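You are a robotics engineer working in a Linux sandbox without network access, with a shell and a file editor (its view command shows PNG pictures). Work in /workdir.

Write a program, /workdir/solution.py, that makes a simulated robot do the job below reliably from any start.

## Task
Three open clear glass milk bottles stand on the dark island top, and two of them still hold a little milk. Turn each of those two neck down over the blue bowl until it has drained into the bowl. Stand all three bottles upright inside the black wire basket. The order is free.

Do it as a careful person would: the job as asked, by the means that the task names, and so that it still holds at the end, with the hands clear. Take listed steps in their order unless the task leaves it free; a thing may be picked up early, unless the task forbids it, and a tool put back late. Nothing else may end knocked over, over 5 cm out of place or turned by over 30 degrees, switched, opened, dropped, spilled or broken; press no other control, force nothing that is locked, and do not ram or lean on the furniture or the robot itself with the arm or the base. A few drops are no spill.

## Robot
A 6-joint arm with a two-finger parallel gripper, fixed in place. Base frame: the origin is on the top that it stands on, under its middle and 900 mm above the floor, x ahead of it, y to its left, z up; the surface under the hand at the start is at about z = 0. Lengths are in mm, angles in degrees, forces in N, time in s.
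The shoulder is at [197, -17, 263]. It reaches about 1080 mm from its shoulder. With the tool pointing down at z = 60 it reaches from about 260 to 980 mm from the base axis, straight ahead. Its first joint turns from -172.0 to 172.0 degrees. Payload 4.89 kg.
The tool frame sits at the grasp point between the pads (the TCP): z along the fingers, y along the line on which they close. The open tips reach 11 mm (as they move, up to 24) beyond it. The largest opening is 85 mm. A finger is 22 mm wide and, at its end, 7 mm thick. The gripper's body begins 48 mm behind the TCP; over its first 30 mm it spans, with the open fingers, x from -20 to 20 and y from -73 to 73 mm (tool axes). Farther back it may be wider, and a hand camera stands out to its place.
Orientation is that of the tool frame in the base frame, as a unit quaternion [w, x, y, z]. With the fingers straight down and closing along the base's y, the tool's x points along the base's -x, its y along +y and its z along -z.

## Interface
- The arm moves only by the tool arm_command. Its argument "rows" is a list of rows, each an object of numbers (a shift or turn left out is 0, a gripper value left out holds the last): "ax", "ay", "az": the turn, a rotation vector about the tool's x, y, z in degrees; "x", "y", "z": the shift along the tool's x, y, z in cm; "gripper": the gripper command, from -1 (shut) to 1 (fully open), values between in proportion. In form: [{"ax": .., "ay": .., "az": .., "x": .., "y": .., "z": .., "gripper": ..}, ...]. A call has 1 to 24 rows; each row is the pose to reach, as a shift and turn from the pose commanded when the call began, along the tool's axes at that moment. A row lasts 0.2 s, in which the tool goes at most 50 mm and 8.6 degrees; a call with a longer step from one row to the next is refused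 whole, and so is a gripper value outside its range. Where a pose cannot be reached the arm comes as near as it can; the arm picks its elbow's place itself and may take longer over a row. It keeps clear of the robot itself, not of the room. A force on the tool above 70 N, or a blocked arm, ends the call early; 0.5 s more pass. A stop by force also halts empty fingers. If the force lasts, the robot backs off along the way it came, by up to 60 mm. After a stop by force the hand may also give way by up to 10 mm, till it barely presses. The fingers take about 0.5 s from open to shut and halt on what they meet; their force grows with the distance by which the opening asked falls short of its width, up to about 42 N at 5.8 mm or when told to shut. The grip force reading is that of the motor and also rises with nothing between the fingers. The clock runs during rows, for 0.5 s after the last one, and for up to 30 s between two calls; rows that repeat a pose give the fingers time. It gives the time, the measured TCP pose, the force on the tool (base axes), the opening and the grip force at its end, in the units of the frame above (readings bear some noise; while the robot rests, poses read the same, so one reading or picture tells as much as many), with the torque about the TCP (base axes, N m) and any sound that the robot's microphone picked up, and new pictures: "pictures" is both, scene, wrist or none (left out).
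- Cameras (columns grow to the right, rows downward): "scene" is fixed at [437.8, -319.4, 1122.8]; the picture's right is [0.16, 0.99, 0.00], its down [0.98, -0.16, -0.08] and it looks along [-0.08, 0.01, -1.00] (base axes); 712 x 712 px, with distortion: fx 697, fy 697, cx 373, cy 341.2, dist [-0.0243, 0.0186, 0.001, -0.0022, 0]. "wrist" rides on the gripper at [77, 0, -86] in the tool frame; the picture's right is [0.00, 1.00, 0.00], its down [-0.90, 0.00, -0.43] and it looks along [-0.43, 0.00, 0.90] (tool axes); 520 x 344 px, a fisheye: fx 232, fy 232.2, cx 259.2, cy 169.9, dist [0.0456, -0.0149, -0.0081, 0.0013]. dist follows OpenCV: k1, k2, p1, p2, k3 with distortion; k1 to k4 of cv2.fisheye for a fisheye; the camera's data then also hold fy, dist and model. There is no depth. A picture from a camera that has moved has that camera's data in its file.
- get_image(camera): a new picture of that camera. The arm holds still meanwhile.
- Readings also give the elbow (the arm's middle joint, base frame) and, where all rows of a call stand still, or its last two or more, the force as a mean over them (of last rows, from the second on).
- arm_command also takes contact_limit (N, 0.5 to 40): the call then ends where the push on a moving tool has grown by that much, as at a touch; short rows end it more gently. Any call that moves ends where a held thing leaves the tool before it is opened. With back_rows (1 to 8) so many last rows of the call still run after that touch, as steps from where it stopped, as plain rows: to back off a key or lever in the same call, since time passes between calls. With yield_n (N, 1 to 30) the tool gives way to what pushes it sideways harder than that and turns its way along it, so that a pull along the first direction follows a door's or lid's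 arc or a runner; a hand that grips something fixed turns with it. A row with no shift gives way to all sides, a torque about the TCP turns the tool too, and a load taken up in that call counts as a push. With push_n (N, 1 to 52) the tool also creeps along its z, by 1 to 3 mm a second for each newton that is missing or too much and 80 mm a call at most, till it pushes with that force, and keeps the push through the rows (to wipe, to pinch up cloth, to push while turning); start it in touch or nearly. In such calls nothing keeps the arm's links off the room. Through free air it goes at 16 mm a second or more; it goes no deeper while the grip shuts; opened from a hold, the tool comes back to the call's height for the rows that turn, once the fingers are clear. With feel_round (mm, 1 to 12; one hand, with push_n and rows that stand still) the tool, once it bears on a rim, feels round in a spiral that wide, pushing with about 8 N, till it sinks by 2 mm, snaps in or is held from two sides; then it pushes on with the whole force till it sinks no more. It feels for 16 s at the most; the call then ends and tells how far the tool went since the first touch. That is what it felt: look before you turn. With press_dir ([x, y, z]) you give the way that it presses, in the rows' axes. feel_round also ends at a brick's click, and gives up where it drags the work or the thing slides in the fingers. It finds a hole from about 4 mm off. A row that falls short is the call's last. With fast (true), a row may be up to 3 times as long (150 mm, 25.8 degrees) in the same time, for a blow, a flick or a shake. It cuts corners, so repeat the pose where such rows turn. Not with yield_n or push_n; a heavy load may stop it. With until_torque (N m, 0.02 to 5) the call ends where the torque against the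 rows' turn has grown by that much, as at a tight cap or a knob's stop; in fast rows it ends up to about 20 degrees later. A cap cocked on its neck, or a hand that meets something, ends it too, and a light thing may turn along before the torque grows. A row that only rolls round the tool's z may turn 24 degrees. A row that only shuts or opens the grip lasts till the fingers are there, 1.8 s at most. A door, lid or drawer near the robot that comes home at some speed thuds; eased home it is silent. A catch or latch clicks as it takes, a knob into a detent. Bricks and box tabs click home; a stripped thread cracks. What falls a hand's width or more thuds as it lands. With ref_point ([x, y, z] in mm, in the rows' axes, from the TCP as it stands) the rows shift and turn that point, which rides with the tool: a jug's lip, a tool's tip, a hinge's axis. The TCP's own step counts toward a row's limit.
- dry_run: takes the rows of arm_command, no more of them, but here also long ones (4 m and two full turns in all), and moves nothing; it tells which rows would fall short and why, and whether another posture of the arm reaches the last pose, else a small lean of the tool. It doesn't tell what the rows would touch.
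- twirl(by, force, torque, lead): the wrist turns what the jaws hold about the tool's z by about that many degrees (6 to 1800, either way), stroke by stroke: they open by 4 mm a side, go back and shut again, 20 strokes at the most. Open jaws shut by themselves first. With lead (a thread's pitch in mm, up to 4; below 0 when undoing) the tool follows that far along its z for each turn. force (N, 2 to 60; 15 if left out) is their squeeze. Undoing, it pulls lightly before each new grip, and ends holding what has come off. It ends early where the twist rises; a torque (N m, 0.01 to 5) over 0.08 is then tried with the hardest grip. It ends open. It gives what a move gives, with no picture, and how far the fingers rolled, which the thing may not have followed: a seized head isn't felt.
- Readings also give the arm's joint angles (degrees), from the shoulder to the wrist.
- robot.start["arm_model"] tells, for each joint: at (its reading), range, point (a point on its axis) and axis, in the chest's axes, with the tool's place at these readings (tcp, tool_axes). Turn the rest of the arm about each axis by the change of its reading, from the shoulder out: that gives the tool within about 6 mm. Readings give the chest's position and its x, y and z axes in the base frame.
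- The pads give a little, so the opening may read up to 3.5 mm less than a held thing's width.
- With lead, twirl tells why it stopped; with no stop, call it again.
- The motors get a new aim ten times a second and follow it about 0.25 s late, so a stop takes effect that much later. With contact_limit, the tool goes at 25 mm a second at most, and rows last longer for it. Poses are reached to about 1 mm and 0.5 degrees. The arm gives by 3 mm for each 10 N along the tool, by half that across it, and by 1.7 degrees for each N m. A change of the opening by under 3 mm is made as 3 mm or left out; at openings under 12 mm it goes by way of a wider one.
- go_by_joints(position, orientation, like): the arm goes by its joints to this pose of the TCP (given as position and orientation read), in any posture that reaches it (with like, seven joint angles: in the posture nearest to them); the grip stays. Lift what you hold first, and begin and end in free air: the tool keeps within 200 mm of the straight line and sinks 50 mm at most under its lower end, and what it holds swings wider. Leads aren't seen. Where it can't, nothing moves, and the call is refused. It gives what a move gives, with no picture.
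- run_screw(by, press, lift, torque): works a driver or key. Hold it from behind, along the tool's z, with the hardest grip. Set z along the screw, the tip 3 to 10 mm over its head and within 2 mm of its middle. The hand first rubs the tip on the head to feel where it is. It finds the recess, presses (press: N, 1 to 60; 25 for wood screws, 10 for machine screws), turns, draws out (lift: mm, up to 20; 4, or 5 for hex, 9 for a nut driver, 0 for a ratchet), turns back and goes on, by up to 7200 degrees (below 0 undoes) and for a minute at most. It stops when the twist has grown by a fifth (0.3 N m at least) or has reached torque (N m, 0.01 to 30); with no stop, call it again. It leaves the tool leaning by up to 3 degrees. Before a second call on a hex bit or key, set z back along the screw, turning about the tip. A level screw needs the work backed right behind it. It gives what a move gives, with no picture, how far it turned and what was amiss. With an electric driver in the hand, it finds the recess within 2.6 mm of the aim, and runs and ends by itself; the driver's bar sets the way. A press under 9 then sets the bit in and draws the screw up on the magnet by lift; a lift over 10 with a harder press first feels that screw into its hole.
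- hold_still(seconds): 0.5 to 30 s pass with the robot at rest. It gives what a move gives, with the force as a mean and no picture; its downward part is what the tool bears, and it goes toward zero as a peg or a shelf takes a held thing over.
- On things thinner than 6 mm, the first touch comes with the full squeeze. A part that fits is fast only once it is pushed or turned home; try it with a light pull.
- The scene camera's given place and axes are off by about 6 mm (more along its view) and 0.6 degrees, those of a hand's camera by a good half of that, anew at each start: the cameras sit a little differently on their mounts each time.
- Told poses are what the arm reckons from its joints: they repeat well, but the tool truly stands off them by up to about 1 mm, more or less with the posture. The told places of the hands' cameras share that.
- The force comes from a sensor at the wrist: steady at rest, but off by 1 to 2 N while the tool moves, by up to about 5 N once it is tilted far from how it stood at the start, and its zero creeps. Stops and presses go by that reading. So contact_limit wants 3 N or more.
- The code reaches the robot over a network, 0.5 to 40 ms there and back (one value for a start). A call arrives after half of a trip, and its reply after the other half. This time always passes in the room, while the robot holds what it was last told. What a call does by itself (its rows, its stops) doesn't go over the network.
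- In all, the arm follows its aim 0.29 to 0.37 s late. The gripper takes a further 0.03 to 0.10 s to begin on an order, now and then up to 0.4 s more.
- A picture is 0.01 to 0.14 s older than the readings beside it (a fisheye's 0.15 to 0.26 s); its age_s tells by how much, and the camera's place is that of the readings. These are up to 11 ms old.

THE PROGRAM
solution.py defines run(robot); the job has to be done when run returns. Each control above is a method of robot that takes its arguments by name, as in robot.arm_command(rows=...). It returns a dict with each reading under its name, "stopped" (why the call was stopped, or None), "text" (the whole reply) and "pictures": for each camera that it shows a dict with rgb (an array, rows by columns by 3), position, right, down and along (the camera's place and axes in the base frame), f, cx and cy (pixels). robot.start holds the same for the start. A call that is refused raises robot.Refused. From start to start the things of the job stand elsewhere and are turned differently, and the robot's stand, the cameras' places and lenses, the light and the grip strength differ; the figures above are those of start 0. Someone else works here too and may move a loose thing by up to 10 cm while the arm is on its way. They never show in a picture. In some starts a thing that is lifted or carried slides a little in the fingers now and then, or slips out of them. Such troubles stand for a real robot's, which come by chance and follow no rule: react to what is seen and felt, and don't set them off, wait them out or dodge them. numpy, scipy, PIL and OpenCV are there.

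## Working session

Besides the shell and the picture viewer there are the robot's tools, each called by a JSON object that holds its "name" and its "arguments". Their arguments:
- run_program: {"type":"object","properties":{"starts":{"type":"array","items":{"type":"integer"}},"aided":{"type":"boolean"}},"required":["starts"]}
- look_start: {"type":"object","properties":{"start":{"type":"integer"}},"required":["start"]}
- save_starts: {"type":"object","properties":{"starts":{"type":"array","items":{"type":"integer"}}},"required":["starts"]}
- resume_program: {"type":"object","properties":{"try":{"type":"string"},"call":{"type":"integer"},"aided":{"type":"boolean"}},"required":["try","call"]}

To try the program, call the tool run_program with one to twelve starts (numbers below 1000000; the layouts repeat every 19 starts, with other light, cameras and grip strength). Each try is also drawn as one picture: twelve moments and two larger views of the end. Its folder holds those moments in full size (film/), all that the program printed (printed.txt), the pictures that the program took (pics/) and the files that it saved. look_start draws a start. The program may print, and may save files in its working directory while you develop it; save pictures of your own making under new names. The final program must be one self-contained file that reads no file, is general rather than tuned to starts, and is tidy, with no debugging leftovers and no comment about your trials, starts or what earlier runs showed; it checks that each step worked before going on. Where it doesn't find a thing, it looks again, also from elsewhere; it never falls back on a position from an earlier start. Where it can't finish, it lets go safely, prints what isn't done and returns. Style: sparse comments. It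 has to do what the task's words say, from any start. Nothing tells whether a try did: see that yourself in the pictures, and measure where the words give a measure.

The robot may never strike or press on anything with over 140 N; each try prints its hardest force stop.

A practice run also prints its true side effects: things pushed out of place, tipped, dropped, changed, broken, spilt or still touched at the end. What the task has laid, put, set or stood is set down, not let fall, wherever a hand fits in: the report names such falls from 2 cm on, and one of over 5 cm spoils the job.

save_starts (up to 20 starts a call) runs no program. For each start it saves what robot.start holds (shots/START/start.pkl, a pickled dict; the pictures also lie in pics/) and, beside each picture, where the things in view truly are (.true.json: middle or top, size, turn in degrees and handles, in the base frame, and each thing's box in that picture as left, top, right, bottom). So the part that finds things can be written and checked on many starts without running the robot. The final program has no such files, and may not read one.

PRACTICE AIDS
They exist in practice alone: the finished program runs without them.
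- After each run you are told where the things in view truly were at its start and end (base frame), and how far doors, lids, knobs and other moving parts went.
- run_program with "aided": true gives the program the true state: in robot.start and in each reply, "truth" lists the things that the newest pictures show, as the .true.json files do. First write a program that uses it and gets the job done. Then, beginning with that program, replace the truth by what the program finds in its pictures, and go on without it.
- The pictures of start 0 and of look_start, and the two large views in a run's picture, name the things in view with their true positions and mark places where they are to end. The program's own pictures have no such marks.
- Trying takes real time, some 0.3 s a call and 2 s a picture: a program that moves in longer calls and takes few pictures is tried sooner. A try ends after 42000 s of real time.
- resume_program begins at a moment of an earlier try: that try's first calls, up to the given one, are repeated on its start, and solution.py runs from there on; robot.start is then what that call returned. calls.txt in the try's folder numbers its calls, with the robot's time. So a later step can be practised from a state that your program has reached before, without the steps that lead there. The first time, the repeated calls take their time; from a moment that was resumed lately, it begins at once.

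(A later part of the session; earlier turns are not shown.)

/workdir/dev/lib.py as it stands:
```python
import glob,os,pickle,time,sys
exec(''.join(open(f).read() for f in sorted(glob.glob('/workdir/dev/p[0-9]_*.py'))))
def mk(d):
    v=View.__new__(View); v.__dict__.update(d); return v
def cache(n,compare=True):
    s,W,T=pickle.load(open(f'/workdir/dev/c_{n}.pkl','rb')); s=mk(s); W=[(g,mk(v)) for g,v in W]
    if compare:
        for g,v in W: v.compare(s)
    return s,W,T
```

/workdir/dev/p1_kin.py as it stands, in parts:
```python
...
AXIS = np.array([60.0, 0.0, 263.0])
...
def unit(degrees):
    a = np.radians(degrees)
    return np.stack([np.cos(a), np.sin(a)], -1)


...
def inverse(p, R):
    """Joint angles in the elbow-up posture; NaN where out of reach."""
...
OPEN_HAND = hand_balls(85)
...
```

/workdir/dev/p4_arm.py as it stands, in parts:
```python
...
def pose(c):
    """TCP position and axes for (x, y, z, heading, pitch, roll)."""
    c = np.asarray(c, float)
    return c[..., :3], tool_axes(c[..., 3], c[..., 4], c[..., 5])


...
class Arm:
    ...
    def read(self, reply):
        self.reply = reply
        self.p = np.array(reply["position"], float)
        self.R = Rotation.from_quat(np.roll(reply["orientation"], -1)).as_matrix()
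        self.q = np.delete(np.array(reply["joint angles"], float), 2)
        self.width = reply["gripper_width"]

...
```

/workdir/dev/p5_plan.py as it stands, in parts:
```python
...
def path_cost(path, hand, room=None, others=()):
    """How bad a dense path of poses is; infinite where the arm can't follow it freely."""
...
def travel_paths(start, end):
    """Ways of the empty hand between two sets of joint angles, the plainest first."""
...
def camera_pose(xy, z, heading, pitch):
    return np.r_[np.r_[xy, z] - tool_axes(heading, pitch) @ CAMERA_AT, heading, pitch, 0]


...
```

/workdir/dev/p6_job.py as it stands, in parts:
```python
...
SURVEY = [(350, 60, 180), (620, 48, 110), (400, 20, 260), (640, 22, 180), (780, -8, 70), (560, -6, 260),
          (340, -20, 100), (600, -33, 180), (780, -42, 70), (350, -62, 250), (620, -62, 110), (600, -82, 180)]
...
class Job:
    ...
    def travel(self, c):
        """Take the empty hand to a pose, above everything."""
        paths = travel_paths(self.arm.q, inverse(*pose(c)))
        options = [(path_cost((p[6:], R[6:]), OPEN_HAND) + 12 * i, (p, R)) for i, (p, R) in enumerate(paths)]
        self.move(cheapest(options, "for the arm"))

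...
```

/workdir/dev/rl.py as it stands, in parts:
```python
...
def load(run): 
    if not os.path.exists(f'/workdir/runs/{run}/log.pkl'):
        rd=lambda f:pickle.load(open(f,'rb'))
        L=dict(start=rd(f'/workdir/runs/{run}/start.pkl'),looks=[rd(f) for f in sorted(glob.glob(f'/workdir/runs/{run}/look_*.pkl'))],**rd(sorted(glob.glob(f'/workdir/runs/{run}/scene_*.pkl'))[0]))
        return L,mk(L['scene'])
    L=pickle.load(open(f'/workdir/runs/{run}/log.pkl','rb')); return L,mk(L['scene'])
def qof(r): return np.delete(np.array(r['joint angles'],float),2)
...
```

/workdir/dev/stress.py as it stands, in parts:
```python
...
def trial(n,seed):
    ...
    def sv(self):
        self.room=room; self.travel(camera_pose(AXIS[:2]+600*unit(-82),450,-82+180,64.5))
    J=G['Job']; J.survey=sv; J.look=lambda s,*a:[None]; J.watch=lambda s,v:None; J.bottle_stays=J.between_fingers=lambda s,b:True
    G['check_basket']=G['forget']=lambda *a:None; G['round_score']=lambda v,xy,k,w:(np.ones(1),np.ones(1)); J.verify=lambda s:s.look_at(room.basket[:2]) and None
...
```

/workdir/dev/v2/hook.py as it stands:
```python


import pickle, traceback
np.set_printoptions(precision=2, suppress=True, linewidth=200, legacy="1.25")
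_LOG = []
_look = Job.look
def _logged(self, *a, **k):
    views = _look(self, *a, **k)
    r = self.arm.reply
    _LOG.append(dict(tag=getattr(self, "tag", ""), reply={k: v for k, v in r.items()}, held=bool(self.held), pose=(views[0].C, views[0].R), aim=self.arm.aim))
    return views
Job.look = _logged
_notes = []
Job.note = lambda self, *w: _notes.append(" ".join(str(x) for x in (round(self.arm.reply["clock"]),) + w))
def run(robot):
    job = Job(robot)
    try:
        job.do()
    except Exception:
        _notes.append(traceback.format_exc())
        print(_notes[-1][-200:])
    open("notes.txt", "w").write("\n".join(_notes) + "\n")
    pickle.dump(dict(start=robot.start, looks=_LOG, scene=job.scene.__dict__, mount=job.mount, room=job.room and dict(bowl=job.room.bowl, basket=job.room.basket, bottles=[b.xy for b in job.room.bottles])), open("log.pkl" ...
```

```bash
cd /workdir/dev; cat p4_arm.py p5_plan.py
```

```text
# --------------------------------------------------------------------- motion

def pose(c):
    """TCP position and axes for (x, y, z, heading, pitch, roll)."""
    c = np.asarray(c, float)
    return c[..., :3], tool_axes(c[..., 3], c[..., 4], c[..., 5])


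def between(stops, count=40):
    stops = np.asarray(stops, float)
    return np.concatenate([np.linspace(a, b, count, endpoint=False) for a, b in zip(stops, stops[1:])] + [stops[-1:]])


class Arm:
    def __init__(self, robot):
        self.robot, self.opening = robot, 1.0
        self.read(robot.start)
        self.aim = self.p, self.R

    def read(self, reply):
        self.reply = reply
        self.p = np.array(reply["position"], float)
        self.R = Rotation.from_quat(np.roll(reply["orientation"], -1)).as_matrix()
        self.q = np.delete(np.array(reply["joint angles"], float), 2)
        self.width = reply["gripper_width"]

    def send(self, ps, Rs, **options):
        p0, R0 = self.aim
        shifts, turns = (ps - p0) @ R0 / 10, Rotation.from_matrix(R0.T @ Rs).as_rotvec(degrees=True)
        rows = [dict(zip(("x", "y", "z", "ax", "ay", "az", "gripper"), map(float, (*s, *t, self.opening))))
                for s, t in zip(shifts, turns)]
        try:
            self.read(self.robot.arm_command(rows=rows, **options))
        except self.robot.Refused as refusal:
            return f"refused: {refusal}"
        stopped = self.reply["stopped"] or ("out of reach" if "out of reach" in self.reply["text"] else None)
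        self.aim = (self.p, self.R) if stopped else (ps[-1], Rs[-1])
        return stopped

    def follow(self, ps, Rs, step=42, turn=7, **options):
        """Run along a dense path at up to step (mm) and turn (degrees) a row; returns why it stopped, if it did."""
        ps, Rs = np.concatenate([self.aim[0][None], ps]), np.concatenate([self.aim[1][None], Rs])
        turns = Rotation.from_matrix(Rs)
        joints = np.nan_to_num(np.abs(np.diff(inverse(ps, Rs), axis=0))).max(1)
        rows = np.max([np.linalg.norm(np.diff(ps, axis=0), axis=1) / step, np.minimum(joints, 40) / 9,
                       np.degrees((turns[:-1].inv() * turns[1:]).magnitude()) / turn], 0)
        rows = np.r_[0, np.cumsum(rows + 1e-6)]
        ease = np.minimum(np.arange(np.ceil(rows[-1]) + 2) + 1, 3)
        ease = np.cumsum(np.minimum(ease, ease[::-1]))
        at = np.minimum(ease / ease[-1] * rows[-1], rows[-1])
        ps, Rs = np.stack([np.interp(at, rows, a) for a in ps.T], 1), Slerp(rows, turns)(at).as_matrix()
        for part in np.array_split(np.arange(len(at)), -(-len(at) // 24)):
            stopped = self.send(ps[part], Rs[part], **options)
            if stopped:
                return stopped

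    def stay(self, rows=1, **options):
        self.send(np.tile(self.aim[0], (rows, 1)), np.tile(self.aim[1], (rows, 1, 1)), **options)
        self.aim = self.p, self.R

    def set_opening(self, width):
        self.opening = float(np.clip(width / 42.5 - 1, -1, 1))
        self.stay()


# ------------------------------------------------------------------- planning

def beyond(sideways, above):
    """Distance from an upright solid, given the distances from its side and its top."""
    return np.where((sideways > 0) & (above > 0), np.hypot(sideways, above), np.maximum(sideways, above))


class Room:
    """Where the things stand, and the space that the pictures show to be free."""

    CELL = 8

    def __init__(self, scene, views, bottles, bowl, basket):
        self.bottles, self.bowl, self.basket = bottles, bowl, basket
        xy, levels = grid(*AREA, self.CELL), np.arange(self.CELL / 2, 400, self.CELL)
        free = np.stack([sum(view.at(view.bare, eye.behind(xy, z)) for view in views for eye in (view, scene))
                         for z in levels[levels < TALLEST + 20]], -1) > 0.9
        low = np.count_nonzero(levels < CLUTTER_H)
        sure = np.where(free[..., :low], 0, levels[:low] + self.CELL / 2).max(-1)
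        maybe = sure + (sure >= CLUTTER_H) * self.CELL * np.cumprod(~free[..., low:], -1).sum(-1)
        off = np.min([np.linalg.norm(xy - bowl, axis=-1) - BOWL_R, self.off_basket(xy)]
                     + [np.linalg.norm(xy - bottle.xy, axis=-1) - 40 for bottle in bottles], 0)

        def clutter(height):
            height = np.float32(height * (off > 12))
            return np.where(off < 45, cv2.morphologyEx(height, cv2.MORPH_OPEN, disc(2)), height)

        self.sure, self.maybe = (
            np.float32(np.minimum(self.CELL * (distance_transform_edt(levels > clutter(height)[..., None]) - 0.5), levels))
            for height in (sure, maybe))
        dark = blur(scene.colours(xy)[0].max(-1), 1) < 1.6 * scene.level
        self.granite = self.CELL * distance_transform_edt((clutter(sure) < 20) & (dark | (off < 20)))

    def in_basket_frame(self, xy):
        return (xy - self.basket[:2]) @ rot(2, self.basket[2])[:2, :2]

    def off_basket(self, xy):
        return (np.linalg.norm(self.in_basket_frame(xy) / (195, 125), axis=-1) - 1) * 125

    def in_basket(self, xy):
        return self.off_basket(xy) < -40

    def waiting(self):
        return [bottle for bottle in self.bottles if bottle.milk or not self.in_basket(bottle.xy)]

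    def move_basket(self, now):
        """Take a new pose for the basket; the bottles in it go along."""
        now = np.r_[now[:2], self.basket[2] + (now[2] - self.basket[2] + 90) % 180 - 90]
        for bottle in self.bottles:
            if self.in_basket(bottle.xy):
                bottle.xy = now[:2] + rot(2, now[2])[:2, :2] @ self.in_basket_frame(bottle.xy)
        self.basket = now

    def others(self, bottle):
        return [other.xy for other in self.bottles if other is not bottle]

    def distance(self, field, balls):
        cells = (balls[..., :3] - (AREA[0], AREA[2], self.CELL / 2)) / self.CELL
        found = map_coordinates(field, np.moveaxis(cells, -1, 0), order=1, mode="nearest")
        return found + np.maximum(balls[..., 2] - 400, 0) - balls[..., 3]

    def gap(self, balls, others):
        """The least distance of the balls from anything, with bottles standing at others."""
        xy, z = balls[..., :2], balls[..., 2]
        gaps = [beyond(np.linalg.norm(xy - self.bowl, axis=-1) - BOWL_R, z - BOWL_H), beyond(self.off_basket(xy), z - 106)]
        for other in others:
            gaps.append(beyond(np.linalg.norm(xy - other, axis=-1) - np.interp(z - 8, BOTTLE_Z, BOTTLE_R), z - BOTTLE_H - 3))
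        return np.minimum(np.min(gaps, 0) - balls[..., 3], self.distance(self.sure, balls)).min(-1)


def apart(a, b):
    return (np.linalg.norm(a[:, :, None, :3] - b[:, None, :, :3], axis=-1) - a[:, :, None, 3] - b[:, None, :, 3]).min()


def heading_of(R):
    return np.degrees(np.arctan2(R[..., 1, 2], R[..., 0, 2]))


def path_cost(path, hand, room=None, others=()):
    """How bad a dense path of poses is; infinite where the arm can't follow it freely."""
    q = inverse(*path)
    if not in_range(q).all() or np.abs(np.diff(q, axis=0)).max(initial=0) > 40:
        return np.inf
    # Beyond this heading a level hand would have to swing through the forearm.
    if room and (((heading_of(path[1]) - q[:, 0]) % 360 > 250) & (path[1][:, 2, 2] > -0.7)).any():
        return np.inf
    arm, hand = arm_balls(q), placed(hand, *path)
    outer = np.concatenate([arm[:, 19:], hand], 1)
    own = min(apart(hand, arm[:, :19]), apart(hand[:, 7:], arm[:, 19:35]), apart(hand[:, 5:7], arm[:, 19:35]) + 16,
              apart(outer, STAND[None]), apart(arm[:, 6:19], STAND[None, 3:]), apart(arm[:, 30:], arm[:, :12]))
    if room:
        gap, unseen = room.gap(outer, others).min(), np.maximum(10 - room.distance(room.maybe, outer), 0).sum(-1).max()
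    else:
        gap, unseen = (outer[..., 2] - outer[..., 3]).min() - TALLEST, 0
    strain = np.maximum(20 - np.minimum(q - Q_MIN, Q_MAX - q), 0).max(0).sum() + 2 * max(35 - own, 0)
    return 2 * max(25 - gap, 0) + 0.08 * unseen + 0.5 * strain if gap > 4 and own > 23 else np.inf


def best_of(options):
    return min(options, key=lambda option: option[0], default=(np.inf, None))


def cheapest(options, what):
    cost, choice = best_of(options)
    if not np.isfinite(cost):
        raise Trouble(f"there is no free way {what}")
    return choice


def reach(room, grip, xy, others):
    """The cost and the best heading for taking or leaving a bottle at xy from above."""
    def way(heading):
        return pose([grip.peek(xy, z, heading) for z in (TRAVEL_Z, HOVER_Z)]
                    + [grip.at(xy, z, heading) for z in np.linspace(grip.z, grip.z + LIFT, 9)])

    return best_of((path_cost(way(heading), OPEN_HAND, room, others) + 0.03 * abs(turn - 150), heading)
                   for turn in range(16, 348, 8) for heading in [bearing(xy) + turn])


def free_spot(room, grip, near, others):
    """A place on bare granite where both grips fit, and the heading for leaving a bottle there."""
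    xy = np.vstack([near, square(near, 400, 16).reshape(-1, 2)])
    clear = np.minimum(lookup(np.float32(room.granite), *((xy - AREA[::2]) / room.CELL).T),
                       room.gap(np.c_[xy, np.full(len(xy), 58), np.zeros(len(xy))][:, None], others))
    merit = np.where(clear > 48, -np.linalg.norm(xy - near, axis=1), -np.inf)
    options = []
    for spot in summits(merit, xy, 24, 50):
        fits = {kind: reach(room, kind, spot, others) for kind in (NECK, BODY)}
        options.append((fits[NECK][0] + fits[BODY][0] + 0.03 * np.linalg.norm(spot - near), (spot, fits[grip][1])))
        if options[-1][0] < 20:
            break
    return cheapest(options, "to set the bottle down")


def next_slot(room, others):
    """The place in the basket to fill next and the heading for it, so that the rest can still be filled."""
    inside = [xy for xy in others if room.in_basket(xy)]
    floor = ring_points(room.basket, BASKET_RINGS[0])[0][:90]

    def spare(xy, around):
        wall = np.linalg.norm(xy[:, None] - floor, axis=-1).min(1) - 35
        return np.min([wall] + [np.linalg.norm(xy - other, axis=1) - 77 for other in around], 0)

    options = []
    for side in (1, -1):
        slots = list(room.basket[:2] + SLOTS * side @ rot(2, room.basket[2])[:2, :2].T)
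        for xy in inside:
            slots.pop(np.linalg.norm(slots - xy, axis=1).argmin())
        *later, farthest = sorted(slots, key=lambda xy: np.linalg.norm(xy - AXIS[:2]))
        xy, room_left = climb(lambda c: spare(c, inside + later), farthest, [(10, 1)])
        cost, heading = reach(room, NECK, xy, others)
        cost += sum(min(reach(room, NECK, slot, others + [xy])[0], 300) for slot in later)
        if room_left > -3:
            options.append((cost - 10 * room_left, (xy, heading)))
    return cheapest(options, "into the basket")


TILTS = np.arange(0, 146, 5.0)
BRINK, MIDFLOW, DRAINED = np.searchsorted(TILTS, (80, 95, 115))


def pours(room, others):
    """Costs and paths for rolling the held bottle neck down with its mouth low over the bowl."""
    hand, heights = BODY.balls, np.arange(92, 360, 4.0)
    options = []
    for turn, side, slope in itertools.product(range(20, 280, 10), (1, -1), (12, 22, 31)):
        pitch = np.interp(TILTS, (0, 60, 115, 145), (BODY.pitch, slope, slope, 6))
        (c0, s0), (c1, s1) = unit(BODY.pitch), unit(pitch).T
        roll = side * np.degrees(np.arccos(np.clip((unit(TILTS)[:, 0] - s0 * s1) / (c0 * c1), -1, 1)))
        c = np.stack(np.broadcast_arrays(0, 0, 0, bearing(room.bowl) + turn, pitch, roll), 1)
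        R = pose(c)[1]
        c[:, :2] = room.bowl - 10 * (R @ BODY.up)[MIDFLOW, :2] - (R @ BODY.on_axis(BOTTLE_H))[:, :2]
        if not in_range(inverse(c[:DRAINED, :3] + (0, 0, 160), R[:DRAINED])).all():
            continue
        gaps = room.gap(placed(hand, c[:, None, :3] + heights[:, None] * (0, 0, 1), R[:, None]), others)
        z = np.where(gaps > 11, heights[0], heights + 4).max(1) + np.interp(TILTS, (0, 65), (25, 0))
        z[:MIDFLOW + 1] = np.maximum.accumulate(z[MIDFLOW::-1])[::-1]
        z[MIDFLOW:] = np.maximum.accumulate(z[MIDFLOW:])
        for short, rise in itertools.product((0, 2, 4), (0, 50)):
            path = (c + np.outer(z + np.interp(TILTS, (115, 140), (0, rise)), np.eye(6)[2]))[:len(c) - short]
            top = np.r_[path[0, :2], max(BODY.z + LIFT, path[0, 2]), path[0, 3:]]
            cost = path_cost(pose(np.vstack([between([top, path[0]], 3), path])), hand, room, others)
            options.append((cost + 2 * z[BRINK + 1:DRAINED - 1].mean() + 0.15 * path[-1, 2] + 12 * short, (top, path)))
    return options


def next_bottle(room):
    """The bottle to take next and the grip for it; one that can't be taken by its body is first moved by its neck."""
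    options = [(reach(room, NECK, bottle.xy, room.others(bottle))[0], (bottle, NECK))
               for bottle in room.waiting() if not bottle.milk]
    if not np.isfinite(best_of(options)[0]):
        for bottle in (bottle for bottle in room.bottles if bottle.milk):
            cost = reach(room, BODY, bottle.xy, room.others(bottle))[0]
            grip = BODY if cost < 45 or (bottle.handled and np.isfinite(cost)) else NECK
            options.append((min(cost, 45) + best_of(pours(room, room.others(bottle)))[0], (bottle, grip)))
    return cheapest(options, "to a bottle")


def carry_paths(start, end):
    """Ways round the base that keep the bottle upright."""
    pitch = end[4]
    length = TOOL * np.cos(np.radians(pitch))

    def folded(c):
        swing = inverse(*pose(c))[0]
        return np.r_[swing, (c[:2] - AXIS[:2] - length * unit(c[3])) @ unit(swing), (c[3] - swing) % 360, c[2]]

    a, b = folded(start), folded(end)
    for stops in [[a, b]] + [[a, np.r_[a[0], out, a[2:]], np.r_[b[0], out, b[2:]], b] for out in (560, 640, 480, 700)]:
        swing, out, turn, z = between(stops, 60).T
        xy = AXIS[:2] + out[:, None] * unit(swing) + SIDE * unit(swing + 90) + length * unit(swing + turn)
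        yield pose(np.c_[xy, z, swing + turn, pitch + 0 * z, 0 * z])


def travel_paths(start, end):
    """Ways of the empty hand between two sets of joint angles, the plainest first."""
    swing, past_post = ([np.r_[q[0] - aside, 15, 75, 85, 90, q[5]] for q in (start, end)] for aside in (0, 30))
    for stops in ([start, end], [start, np.mean(swing, 0), end], [start, *swing, end], [start, *past_post, end]):
        p, R = forward(between(stops))
        for arch in (0, 50, 110):
            yield p + np.outer(np.sin(np.linspace(0, np.pi, len(p))), (0, 0, arch)), R


def camera_pose(xy, z, heading, pitch):
    return np.r_[np.r_[xy, z] - tool_axes(heading, pitch) @ CAMERA_AT, heading, pitch, 0]


def look_poses(xy, wanted):
    """Poses that show a thing at xy from about the wanted headings."""
    poses = [camera_pose(xy - 170 * unit(heading), 435, heading, 45) for heading in range(0, 360, 10)]
    costs = np.array([path_cost(pose([c]), OPEN_HAND) for c in poses])
    chosen = []
    for heading in wanted:
        turned = np.abs((np.arange(0, 360, 10) - heading + 180) % 360 - 180)
        i = np.argmin(costs + turned)
        if np.isfinite(costs[i]):
            chosen.append(poses[i])
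            costs[np.arange(i - 4, i + 5) % 36] = np.inf
    return chosen
```

```bash
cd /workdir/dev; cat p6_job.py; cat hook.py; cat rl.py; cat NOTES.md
```

```text
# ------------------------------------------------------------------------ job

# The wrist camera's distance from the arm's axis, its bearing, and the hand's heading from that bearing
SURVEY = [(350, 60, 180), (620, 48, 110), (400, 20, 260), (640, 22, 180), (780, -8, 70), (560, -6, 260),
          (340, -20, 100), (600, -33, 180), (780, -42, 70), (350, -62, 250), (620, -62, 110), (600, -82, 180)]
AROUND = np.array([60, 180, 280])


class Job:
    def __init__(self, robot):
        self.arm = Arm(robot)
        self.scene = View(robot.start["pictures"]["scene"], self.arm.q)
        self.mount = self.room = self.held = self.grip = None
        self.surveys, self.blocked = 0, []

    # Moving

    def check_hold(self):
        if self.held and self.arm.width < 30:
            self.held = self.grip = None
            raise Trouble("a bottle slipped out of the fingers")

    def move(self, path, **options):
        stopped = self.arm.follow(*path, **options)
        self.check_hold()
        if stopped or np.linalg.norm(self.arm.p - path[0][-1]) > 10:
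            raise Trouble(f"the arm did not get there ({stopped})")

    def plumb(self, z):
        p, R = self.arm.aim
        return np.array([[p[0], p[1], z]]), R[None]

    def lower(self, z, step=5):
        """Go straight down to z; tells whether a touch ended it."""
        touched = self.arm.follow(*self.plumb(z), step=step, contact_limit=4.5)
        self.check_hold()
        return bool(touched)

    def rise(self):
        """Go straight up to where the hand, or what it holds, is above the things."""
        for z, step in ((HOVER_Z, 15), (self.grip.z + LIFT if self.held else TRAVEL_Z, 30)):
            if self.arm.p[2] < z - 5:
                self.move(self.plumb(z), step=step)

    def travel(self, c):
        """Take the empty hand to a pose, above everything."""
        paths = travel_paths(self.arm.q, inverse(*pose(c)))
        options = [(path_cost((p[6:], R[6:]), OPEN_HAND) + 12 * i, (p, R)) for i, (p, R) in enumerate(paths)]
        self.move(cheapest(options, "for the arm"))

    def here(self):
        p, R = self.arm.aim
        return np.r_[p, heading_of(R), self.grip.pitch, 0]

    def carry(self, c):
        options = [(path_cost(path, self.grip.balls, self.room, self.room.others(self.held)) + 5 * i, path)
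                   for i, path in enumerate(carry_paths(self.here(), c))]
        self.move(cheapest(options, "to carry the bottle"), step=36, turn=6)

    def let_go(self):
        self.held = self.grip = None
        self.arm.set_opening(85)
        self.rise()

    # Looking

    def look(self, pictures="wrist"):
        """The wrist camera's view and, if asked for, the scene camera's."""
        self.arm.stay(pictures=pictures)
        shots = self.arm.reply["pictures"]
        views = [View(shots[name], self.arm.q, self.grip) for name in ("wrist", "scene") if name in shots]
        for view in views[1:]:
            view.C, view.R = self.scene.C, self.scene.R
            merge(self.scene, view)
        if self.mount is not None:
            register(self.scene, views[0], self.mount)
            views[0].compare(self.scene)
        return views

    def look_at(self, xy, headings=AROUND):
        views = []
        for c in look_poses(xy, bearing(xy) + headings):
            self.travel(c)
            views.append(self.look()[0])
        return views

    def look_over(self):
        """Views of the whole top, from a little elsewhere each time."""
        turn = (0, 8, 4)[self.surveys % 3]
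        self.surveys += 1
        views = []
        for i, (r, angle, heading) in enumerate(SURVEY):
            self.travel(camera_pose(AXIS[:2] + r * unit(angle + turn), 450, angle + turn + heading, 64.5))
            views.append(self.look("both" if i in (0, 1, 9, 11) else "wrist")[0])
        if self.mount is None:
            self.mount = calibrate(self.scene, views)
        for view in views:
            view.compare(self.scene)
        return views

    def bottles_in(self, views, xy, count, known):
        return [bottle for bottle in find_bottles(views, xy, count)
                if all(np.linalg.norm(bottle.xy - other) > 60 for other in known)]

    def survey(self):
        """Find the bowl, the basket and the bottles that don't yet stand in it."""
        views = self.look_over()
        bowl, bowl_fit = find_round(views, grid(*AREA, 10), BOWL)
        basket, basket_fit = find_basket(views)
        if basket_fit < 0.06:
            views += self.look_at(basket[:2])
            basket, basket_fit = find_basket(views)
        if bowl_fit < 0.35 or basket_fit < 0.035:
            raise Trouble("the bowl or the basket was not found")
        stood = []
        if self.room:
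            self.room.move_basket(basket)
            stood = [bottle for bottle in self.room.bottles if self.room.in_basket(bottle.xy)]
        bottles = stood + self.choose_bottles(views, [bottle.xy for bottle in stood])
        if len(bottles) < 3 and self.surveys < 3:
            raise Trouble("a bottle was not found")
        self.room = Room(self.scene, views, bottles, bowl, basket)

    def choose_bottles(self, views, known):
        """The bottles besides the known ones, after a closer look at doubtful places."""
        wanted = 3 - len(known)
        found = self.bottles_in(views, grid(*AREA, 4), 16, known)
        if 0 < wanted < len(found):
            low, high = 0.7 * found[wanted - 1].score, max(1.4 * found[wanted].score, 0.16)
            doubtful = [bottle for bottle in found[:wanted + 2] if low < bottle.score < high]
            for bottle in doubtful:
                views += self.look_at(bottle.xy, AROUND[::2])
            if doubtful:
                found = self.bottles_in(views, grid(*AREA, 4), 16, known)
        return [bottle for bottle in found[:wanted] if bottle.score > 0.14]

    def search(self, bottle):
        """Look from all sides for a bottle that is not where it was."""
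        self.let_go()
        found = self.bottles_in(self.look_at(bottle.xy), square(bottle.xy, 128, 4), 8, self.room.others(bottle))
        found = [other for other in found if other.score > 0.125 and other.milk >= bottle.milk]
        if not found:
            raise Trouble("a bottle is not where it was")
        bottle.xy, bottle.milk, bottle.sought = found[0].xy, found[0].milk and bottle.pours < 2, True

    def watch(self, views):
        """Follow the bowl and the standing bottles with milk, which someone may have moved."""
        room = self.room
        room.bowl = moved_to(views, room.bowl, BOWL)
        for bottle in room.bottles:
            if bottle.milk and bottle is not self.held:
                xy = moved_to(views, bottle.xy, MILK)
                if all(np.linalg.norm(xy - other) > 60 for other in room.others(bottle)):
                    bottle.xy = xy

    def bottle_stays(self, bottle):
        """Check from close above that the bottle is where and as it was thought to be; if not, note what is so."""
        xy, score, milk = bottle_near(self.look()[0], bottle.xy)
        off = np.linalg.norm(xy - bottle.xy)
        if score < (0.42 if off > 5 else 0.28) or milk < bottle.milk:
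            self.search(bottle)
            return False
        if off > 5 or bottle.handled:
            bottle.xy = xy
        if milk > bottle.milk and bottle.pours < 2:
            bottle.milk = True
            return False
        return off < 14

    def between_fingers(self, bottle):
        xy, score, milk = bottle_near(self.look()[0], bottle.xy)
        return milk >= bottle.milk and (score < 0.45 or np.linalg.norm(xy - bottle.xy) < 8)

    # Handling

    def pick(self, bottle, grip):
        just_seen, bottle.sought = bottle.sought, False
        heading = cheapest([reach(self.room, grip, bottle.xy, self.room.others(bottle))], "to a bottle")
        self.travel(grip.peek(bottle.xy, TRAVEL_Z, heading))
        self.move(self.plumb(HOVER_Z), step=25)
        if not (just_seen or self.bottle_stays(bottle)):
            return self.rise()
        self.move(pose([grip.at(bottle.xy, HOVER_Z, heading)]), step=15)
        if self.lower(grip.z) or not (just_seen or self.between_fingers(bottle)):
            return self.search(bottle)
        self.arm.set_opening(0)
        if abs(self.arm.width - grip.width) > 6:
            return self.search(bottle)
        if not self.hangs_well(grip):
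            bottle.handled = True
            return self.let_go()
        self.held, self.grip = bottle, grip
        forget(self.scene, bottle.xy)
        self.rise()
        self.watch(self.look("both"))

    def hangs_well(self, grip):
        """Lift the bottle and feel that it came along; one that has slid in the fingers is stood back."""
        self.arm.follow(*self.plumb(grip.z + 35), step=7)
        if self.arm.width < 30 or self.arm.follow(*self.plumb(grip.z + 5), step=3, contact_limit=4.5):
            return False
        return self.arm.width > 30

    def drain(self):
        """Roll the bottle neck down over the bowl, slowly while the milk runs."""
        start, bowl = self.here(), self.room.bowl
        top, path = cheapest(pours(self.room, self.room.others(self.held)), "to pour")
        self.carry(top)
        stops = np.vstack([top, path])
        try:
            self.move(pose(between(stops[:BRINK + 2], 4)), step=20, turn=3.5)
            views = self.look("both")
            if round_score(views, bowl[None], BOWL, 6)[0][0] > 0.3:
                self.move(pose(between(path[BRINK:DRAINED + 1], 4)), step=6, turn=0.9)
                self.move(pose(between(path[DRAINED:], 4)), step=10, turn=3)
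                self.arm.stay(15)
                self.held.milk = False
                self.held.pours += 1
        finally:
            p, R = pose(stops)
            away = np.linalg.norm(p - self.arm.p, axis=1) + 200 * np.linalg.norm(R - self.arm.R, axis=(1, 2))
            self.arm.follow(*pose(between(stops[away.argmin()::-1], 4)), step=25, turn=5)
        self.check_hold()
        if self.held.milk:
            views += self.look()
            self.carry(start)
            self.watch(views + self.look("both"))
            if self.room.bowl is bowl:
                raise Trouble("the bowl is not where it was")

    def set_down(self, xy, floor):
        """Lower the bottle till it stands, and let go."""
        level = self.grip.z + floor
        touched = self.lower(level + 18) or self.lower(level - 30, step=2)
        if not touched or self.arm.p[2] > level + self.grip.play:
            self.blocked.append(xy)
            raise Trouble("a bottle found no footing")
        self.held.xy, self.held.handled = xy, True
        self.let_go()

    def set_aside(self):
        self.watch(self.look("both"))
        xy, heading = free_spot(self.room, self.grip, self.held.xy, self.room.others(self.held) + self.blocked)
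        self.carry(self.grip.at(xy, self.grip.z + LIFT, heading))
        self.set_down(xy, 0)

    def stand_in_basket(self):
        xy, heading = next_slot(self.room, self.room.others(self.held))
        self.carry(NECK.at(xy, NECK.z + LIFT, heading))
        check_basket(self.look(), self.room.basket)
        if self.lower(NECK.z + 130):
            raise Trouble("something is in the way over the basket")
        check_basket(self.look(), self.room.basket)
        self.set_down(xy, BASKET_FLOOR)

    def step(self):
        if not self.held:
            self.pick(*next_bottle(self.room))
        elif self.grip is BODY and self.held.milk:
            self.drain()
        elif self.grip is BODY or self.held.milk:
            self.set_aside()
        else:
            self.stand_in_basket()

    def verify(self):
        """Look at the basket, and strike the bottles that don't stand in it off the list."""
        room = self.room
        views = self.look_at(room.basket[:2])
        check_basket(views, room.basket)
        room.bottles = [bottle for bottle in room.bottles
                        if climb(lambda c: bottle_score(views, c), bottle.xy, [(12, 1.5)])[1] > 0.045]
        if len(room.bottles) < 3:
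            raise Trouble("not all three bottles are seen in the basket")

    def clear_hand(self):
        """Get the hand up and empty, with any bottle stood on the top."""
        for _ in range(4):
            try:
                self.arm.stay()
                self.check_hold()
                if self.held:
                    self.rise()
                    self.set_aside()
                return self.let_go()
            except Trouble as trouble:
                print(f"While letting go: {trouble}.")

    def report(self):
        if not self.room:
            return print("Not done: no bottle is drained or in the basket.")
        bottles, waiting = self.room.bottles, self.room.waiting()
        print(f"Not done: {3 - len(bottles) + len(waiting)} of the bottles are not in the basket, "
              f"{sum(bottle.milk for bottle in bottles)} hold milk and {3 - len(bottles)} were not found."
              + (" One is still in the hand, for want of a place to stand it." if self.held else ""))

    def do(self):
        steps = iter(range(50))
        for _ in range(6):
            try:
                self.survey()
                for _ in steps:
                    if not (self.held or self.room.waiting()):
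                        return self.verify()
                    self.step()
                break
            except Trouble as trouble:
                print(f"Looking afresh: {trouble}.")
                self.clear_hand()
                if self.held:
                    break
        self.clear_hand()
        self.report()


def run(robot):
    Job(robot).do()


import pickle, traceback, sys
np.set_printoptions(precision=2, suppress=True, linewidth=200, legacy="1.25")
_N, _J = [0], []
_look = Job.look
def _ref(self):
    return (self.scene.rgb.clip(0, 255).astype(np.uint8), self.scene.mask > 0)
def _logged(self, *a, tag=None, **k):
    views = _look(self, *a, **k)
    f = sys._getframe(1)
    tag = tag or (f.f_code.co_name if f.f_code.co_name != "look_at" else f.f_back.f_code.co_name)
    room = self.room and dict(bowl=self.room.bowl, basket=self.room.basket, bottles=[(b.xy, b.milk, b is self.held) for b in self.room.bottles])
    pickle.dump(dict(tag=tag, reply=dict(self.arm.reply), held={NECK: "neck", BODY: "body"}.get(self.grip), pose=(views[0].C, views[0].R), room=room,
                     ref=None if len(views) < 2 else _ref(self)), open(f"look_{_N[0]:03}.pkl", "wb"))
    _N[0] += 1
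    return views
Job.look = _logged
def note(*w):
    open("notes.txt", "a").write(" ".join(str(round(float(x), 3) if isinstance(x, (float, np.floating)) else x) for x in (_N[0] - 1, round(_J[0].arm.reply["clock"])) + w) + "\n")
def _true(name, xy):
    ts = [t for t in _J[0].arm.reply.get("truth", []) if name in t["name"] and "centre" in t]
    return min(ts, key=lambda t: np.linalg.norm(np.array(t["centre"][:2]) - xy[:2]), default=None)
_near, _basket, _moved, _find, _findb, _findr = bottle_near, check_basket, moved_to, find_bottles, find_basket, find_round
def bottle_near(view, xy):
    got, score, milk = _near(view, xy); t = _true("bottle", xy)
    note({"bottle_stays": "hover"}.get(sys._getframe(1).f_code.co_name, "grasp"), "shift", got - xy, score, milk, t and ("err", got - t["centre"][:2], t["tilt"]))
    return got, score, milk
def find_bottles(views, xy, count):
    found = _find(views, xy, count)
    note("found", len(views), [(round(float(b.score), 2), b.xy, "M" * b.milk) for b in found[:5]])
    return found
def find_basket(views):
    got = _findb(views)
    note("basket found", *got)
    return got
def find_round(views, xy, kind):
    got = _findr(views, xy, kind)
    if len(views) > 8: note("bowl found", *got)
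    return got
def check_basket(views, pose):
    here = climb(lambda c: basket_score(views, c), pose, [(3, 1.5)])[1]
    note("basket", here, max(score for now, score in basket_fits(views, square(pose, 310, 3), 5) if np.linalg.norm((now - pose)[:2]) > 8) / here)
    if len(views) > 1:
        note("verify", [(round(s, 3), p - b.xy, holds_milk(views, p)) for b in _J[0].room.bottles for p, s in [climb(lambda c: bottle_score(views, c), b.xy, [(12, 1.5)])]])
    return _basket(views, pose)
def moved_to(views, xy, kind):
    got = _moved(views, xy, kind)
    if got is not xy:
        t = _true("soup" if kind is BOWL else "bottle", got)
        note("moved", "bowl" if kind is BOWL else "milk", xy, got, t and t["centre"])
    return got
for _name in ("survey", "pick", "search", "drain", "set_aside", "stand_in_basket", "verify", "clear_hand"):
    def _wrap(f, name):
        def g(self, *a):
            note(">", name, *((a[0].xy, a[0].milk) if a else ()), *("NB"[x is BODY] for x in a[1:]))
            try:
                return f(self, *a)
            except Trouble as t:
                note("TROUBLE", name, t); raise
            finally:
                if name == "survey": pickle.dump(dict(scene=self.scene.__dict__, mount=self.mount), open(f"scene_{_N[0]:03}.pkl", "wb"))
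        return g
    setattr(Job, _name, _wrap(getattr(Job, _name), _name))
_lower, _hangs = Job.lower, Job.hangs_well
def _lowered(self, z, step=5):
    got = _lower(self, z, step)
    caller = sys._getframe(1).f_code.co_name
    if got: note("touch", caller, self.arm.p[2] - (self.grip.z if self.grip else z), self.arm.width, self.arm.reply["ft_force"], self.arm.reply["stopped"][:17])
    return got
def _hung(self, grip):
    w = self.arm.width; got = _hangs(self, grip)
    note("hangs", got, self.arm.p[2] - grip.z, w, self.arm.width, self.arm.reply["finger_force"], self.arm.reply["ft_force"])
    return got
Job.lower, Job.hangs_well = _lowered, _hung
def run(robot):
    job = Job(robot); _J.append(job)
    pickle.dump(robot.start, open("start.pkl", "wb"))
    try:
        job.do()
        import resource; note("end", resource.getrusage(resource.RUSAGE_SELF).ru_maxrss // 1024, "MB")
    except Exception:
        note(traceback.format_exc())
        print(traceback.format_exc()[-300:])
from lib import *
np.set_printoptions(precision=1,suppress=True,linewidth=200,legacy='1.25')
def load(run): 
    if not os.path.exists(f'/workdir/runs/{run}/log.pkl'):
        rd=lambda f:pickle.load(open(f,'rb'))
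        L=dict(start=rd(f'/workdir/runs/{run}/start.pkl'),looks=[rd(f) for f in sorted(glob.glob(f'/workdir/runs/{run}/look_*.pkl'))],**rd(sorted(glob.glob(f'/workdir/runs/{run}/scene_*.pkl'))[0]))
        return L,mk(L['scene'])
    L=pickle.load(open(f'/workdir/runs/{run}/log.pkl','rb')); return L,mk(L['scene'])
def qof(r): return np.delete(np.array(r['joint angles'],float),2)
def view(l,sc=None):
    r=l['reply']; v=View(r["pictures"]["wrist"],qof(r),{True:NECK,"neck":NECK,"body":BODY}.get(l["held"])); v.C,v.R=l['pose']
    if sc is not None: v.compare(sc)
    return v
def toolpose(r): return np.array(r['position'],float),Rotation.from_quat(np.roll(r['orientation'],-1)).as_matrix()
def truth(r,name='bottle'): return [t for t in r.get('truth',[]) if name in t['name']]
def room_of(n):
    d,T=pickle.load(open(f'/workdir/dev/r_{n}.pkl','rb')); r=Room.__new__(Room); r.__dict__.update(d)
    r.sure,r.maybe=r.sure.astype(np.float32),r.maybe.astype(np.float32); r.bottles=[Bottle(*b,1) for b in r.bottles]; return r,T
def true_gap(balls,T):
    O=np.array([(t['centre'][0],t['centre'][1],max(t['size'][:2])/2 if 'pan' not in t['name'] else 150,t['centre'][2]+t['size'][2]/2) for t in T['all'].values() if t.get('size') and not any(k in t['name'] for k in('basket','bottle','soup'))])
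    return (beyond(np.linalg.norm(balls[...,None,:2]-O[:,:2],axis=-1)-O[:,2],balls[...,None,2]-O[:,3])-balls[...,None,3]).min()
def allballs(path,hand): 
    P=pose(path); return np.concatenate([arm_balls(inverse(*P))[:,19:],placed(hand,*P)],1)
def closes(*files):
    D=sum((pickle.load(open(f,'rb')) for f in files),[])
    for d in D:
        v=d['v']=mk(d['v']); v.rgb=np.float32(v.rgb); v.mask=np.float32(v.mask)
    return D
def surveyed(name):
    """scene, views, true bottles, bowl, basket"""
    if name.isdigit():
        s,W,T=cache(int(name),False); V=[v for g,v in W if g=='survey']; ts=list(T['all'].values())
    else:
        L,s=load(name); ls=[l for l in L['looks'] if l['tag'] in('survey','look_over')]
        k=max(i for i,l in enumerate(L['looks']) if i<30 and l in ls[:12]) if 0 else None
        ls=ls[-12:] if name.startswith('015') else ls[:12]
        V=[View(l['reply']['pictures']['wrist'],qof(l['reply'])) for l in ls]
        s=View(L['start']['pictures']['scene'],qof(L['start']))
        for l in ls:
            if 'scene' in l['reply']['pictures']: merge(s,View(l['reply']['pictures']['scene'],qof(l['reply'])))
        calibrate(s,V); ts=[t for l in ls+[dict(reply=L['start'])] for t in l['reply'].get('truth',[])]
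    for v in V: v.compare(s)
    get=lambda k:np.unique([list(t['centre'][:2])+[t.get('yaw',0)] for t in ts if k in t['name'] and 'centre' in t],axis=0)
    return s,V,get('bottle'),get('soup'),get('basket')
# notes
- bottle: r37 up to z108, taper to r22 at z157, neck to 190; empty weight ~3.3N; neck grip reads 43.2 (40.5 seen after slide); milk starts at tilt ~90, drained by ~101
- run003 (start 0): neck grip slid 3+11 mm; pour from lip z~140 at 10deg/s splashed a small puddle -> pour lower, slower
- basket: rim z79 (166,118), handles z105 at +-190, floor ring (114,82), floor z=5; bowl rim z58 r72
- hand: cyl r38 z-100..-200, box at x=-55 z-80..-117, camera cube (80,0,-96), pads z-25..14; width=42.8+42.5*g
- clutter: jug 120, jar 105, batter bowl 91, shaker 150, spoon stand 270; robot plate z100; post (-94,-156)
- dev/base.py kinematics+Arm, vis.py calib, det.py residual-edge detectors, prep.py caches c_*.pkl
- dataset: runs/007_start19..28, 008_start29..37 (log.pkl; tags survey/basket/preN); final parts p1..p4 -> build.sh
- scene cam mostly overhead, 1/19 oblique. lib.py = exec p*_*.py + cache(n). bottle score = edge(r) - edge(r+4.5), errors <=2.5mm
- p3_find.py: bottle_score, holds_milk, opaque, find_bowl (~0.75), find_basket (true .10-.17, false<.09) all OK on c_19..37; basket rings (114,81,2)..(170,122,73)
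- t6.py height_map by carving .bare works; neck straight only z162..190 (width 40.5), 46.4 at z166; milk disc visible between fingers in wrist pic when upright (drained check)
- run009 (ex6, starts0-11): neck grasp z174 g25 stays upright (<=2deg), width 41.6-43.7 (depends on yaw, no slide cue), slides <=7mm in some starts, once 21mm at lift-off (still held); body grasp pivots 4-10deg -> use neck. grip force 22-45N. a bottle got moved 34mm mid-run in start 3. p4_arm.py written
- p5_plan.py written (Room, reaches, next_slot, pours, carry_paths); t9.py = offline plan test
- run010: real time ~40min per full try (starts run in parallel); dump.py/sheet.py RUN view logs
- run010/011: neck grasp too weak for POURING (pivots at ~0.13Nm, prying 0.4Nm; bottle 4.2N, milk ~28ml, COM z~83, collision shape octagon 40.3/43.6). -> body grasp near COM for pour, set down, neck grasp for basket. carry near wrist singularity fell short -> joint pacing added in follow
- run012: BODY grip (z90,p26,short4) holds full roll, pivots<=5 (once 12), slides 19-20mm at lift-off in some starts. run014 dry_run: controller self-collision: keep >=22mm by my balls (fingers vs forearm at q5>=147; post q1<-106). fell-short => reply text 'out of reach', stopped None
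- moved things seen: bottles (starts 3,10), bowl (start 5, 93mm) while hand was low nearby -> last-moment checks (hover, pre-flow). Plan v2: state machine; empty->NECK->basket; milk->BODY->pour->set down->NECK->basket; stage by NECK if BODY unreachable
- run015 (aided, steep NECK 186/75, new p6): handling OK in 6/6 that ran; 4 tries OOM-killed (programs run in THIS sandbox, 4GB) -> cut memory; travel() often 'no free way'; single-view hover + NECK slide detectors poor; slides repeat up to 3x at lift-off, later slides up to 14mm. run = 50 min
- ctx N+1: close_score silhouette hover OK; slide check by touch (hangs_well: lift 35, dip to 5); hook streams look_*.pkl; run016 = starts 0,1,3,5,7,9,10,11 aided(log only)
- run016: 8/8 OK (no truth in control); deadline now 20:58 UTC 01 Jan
```

```bash
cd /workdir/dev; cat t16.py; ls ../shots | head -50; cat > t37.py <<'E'
from rl import *
for f in sorted(glob.glob('/workdir/shots/*/start.pkl'),key=lambda f:int(f.split('/')[-2])):
    s=pickle.load(open(f,'rb')); q=qof(s); q0=q.copy(); out=[]
    for turn in (0,8,4):
        for i,(r,angle,heading) in enumerate(SURVEY if f.split('/')[-2]=='19' else SURVEY[:1]):
            if i==0: q=q0
            c=camera_pose(AXIS[:2] + r * unit(angle + turn), 450, angle + turn + heading, 64.5)
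            o=[path_cost((p[6:], R[6:]), OPEN_HAND) + 12 * i for i, (p, R) in enumerate(travel_paths(q, inverse(*pose(c))))]
            out.append((int(np.argmin(o)),round(float(min(o)))) if np.isfinite(min(o)) else None); q=inverse(*pose(c))
    print(f.split('/')[-2],q0,np.array(s['position']),out)
E
python t37.py
```

```text
from t15 import *
def best(a,b):
    cs=[path_cost((p[6:],R[6:]),OPEN_HAND)+12*i for i,(p,R) in enumerate(travel_paths(a,b))]; return int(np.argmin(cs)),min(cs)
S={t:[inverse(*pose(camera_pose(AXIS[:2] + r * unit(angle + t), 450, angle + t + heading, 64.5))) for r,angle,heading in SURVEY] for t in (0,8,4)}
for t,Q in S.items(): print(t,[(i,round(c)) for i,c in (best(a,b) for a,b in zip(Q,Q[1:]+Q[:1]))])
import glob
st=[pickle.load(open(f,'rb'))['joint angles'] for f in sorted(glob.glob('/workdir/shots/*/start.pkl'))]
print(len(st),[(i,round(c)) for i,c in (best(np.delete(np.array(q),2),S[0][0]) for q in st)])
rng=np.random.default_rng(0); P=[]
for n in range(19,38):
    room,T=room_of(n); Q=[S[0][0],S[0][-1]]
    for xy in [room.basket[:2]]+[b.xy+rng.uniform(-70,70,2) for b in room.bottles]:
        lp=look_poses(xy,bearing(xy)+AROUND)
        if len(lp)<3: print(n,'few',xy,len(lp))
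        Q+=[inverse(*pose(c)) for c in lp]
    for b in room.bottles:
        for g in (NECK,BODY):
            c,h=reach(room,g,b.xy,room.others(b))
            if np.isfinite(c): Q.append(inverse(*pose(g.peek(b.xy,TRAVEL_Z,h))))
    xy,h=next_slot(room,[]); Q.append(inverse(*pose(NECK.at(xy,TRAVEL_Z,h))))
    res=[]
    for k in range(24):
        i,j=rng.choice(len(Q),2,replace=False); r=best(Q[i],Q[j]); res.append(r[0])
        if r[1]>100: print(n,i,j,Q[i],Q[j],r)
    print(n,np.bincount(res,minlength=9),flush=True)
0
1
10
11
12
13
14
15
16
17
18
2
3
4
5
6
7
8
9
0 [-97.2  -9.7 107.4  97.7  90.  -97.2] [ 141.1 -430.7  386.9] [(0, 0), (0, 0), (0, 0)]
1 [ 46.3 -11.4 109.3  97.9  90.   46.2] [242.6 384.7 383.6] [(0, 0), (0, 0), (0, 0)]
2 [-61.9 -15.4 106.7  91.3  90.  -61.9] [ 356.7 -271.7  422. ] [(0, 0), (0, 0), (0, 0)]
3 [-62.4   5.8  93.8  99.5  90.  -62.4] [ 423.5 -407.   378.4] [(0, 0), (0, 0), (0, 0)]
4 [-24.1   1.7  91.9  93.6  90.  -24.1] [574.2 -83.5 421.9] [(0, 0), (0, 0), (0, 0)]
5 [-58.9  -9.4 105.3  95.8  90.  -58.9] [ 391.8 -290.3  400.2] [(0, 0), (0, 0), (0, 0)]
6 [-31.6  -5.  111.4 106.5  90.  -31.7] [ 504.5 -116.3  333.9] [(0, 0), (0, 0), (0, 0)]
7 [-57.2  -9.3 114.9 105.6  90.  -57.2] [ 394.  -271.1  334.8] [(0, 0), (0, 0), (0, 0)]
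8 [-81.   -3.5  97.1  93.6  90.  -81. ] [ 265.  -438.7  420.7] [(0, 0), (0, 0), (0, 0)]
9 [ -8.9 -14.2 117.4 103.1  90.   -8.8] [453.2  73.8 343.5] [(0, 0), (0, 0), (0, 0)]
10 [-31.   -0.3  98.   97.6  90.1 -31.1] [ 545.2 -136.1  394. ] [(0, 0), (0, 0), (0, 0)]
11 [  4.4  11.5  90.2 101.7  90.    4.4] [616.6 177.6 358. ] [(0, 0), (0, 0), (0, 0)]
12 [-60.1  -0.9  99.2  98.4  90.  -60.1] [ 416.1 -350.5  389.1] [(0, 0), (0, 0), (0, 0)]
13 [-57.7   7.3  90.9  98.2  90.  -57.8] [ 463.  -386.1  386.8] [(0, 0), (0, 0), (0, 0)]
14 [-27.9  -5.1  99.2  94.   89.9 -28. ] [523.2 -93.1 416.7] [(0, 0), (0, 0), (0, 0)]
15 [-70.2   7.6  91.5  99.   90.  -70.2] [ 369.9 -465.7  380.9] [(0, 0), (0, 0), (0, 0)]
16 [-61.4  -3.3 105.6 102.3  90.  -61.4] [ 397.5 -338.   361.9] [(0, 0), (0, 0), (0, 0)]
17 [-79.6  14.4  88.1 102.4  90.  -79.5] [ 298.2 -554.   347.9] [(0, 0), (0, 0), (0, 0)]
18 [-50.7  -0.7 100.1  99.5  90.  -50.7] [ 469.  -288.   381.8] [(0, 0), (0, 0), (0, 0)]
```

```bash
cd /workdir/dev; python - <<'E'
s=open('stress.py').read()
s=s.replace("self.room=room; self.travel(camera_pose(AXIS[:2]+600*unit(-82),450,-82+180,64.5))","self.room=room\n        for r,a,h in (SURVEY[0],SURVEY[7],SURVEY[-1]): self.travel(camera_pose(AXIS[:2]+r*unit(a),450,a+h,64.5))")
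open('stress.py','w').write(s)
E
(timeout 560 python stress.py 0 1 19 20 21 22 23 24 25 26 27 28 > o1.txt 2>&1 &) ; timeout 560 python stress.py 0 1 29 30 31 32 33 34 35 36 37 > o2.txt 2>&1; sleep 20; cut -c1-220 o1.txt o2.txt
```

```text
19 0 - t 279 gap 41 in 3 
20 0 - t 264 gap 9 in 3 
21 0 - t 271 gap 30 in 3 
22 0 - t 266 gap 28 in 3 
23 0 - t 294 gap 13 in 3 
24 0 - t 258 gap 20 in 3 
25 0 - t 262 gap 0 in 3 
26 0 - t 265 gap 0 in 3 
27 0 - t 273 gap -4 in 3 
29 0 - t 264 gap 0 in 3 
30 0 - t 270 gap 3 in 3 
31 0 - t 272 gap 3 in 3 
32 0 - t 273 gap 2 in 3 
33 0 - t 259 gap 31 in 3 
34 0 - t 270 gap 3 in 3 
35 0 - t 267 gap 22 in 3 
36 0 - t 272 gap 13 in 3 
37 0 - t 271 gap 14 in 3 
```

```bash
cd /workdir/dev; cut -c1-220 o1.txt o2.txt; ps aux --sort=-%mem | head -5 | cut -c1-200; free -m
```

```text
19 0 - t 279 gap 41 in 3 
20 0 - t 264 gap 9 in 3 
21 0 - t 271 gap 30 in 3 
22 0 - t 266 gap 28 in 3 
23 0 - t 294 gap 13 in 3 
24 0 - t 258 gap 20 in 3 
25 0 - t 262 gap 0 in 3 
26 0 - t 265 gap 0 in 3 
27 0 - t 273 gap -4 in 3 
28 0 - t 260 gap 3 in 3 
29 0 - t 264 gap 0 in 3 
30 0 - t 270 gap 3 in 3 
31 0 - t 272 gap 3 in 3 
32 0 - t 273 gap 2 in 3 
33 0 - t 259 gap 31 in 3 
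34 0 - t 270 gap 3 in 3 
35 0 - t 267 gap 22 in 3 
36 0 - t 272 gap 13 in 3 
37 0 - t 271 gap 14 in 3 
USER       PID %CPU %MEM    VSZ   RSS TTY      STAT START   TIME COMMAND
root         1  0.2  0.3  65756 13772 ?        S<Ll Dec30   2:21 /process_api --firecracker-init --addr 0.0.0.0:2024 --max-ws-buffer-size 32768 --block-local-connections --log-vsock-port 5002 --contro
agent     6486  0.0  0.1   7112  4188 ?        R    11:21   0:00 ps aux --sort=-%mem
agent      449  0.0  0.0   6092  3524 ?        Ss   Dec30   0:00 bash /dev/fd/3
               total        used        free      shared  buff/cache   available
Mem:            3984         287        3788          13          65        3696
Swap:              0           0           0
```

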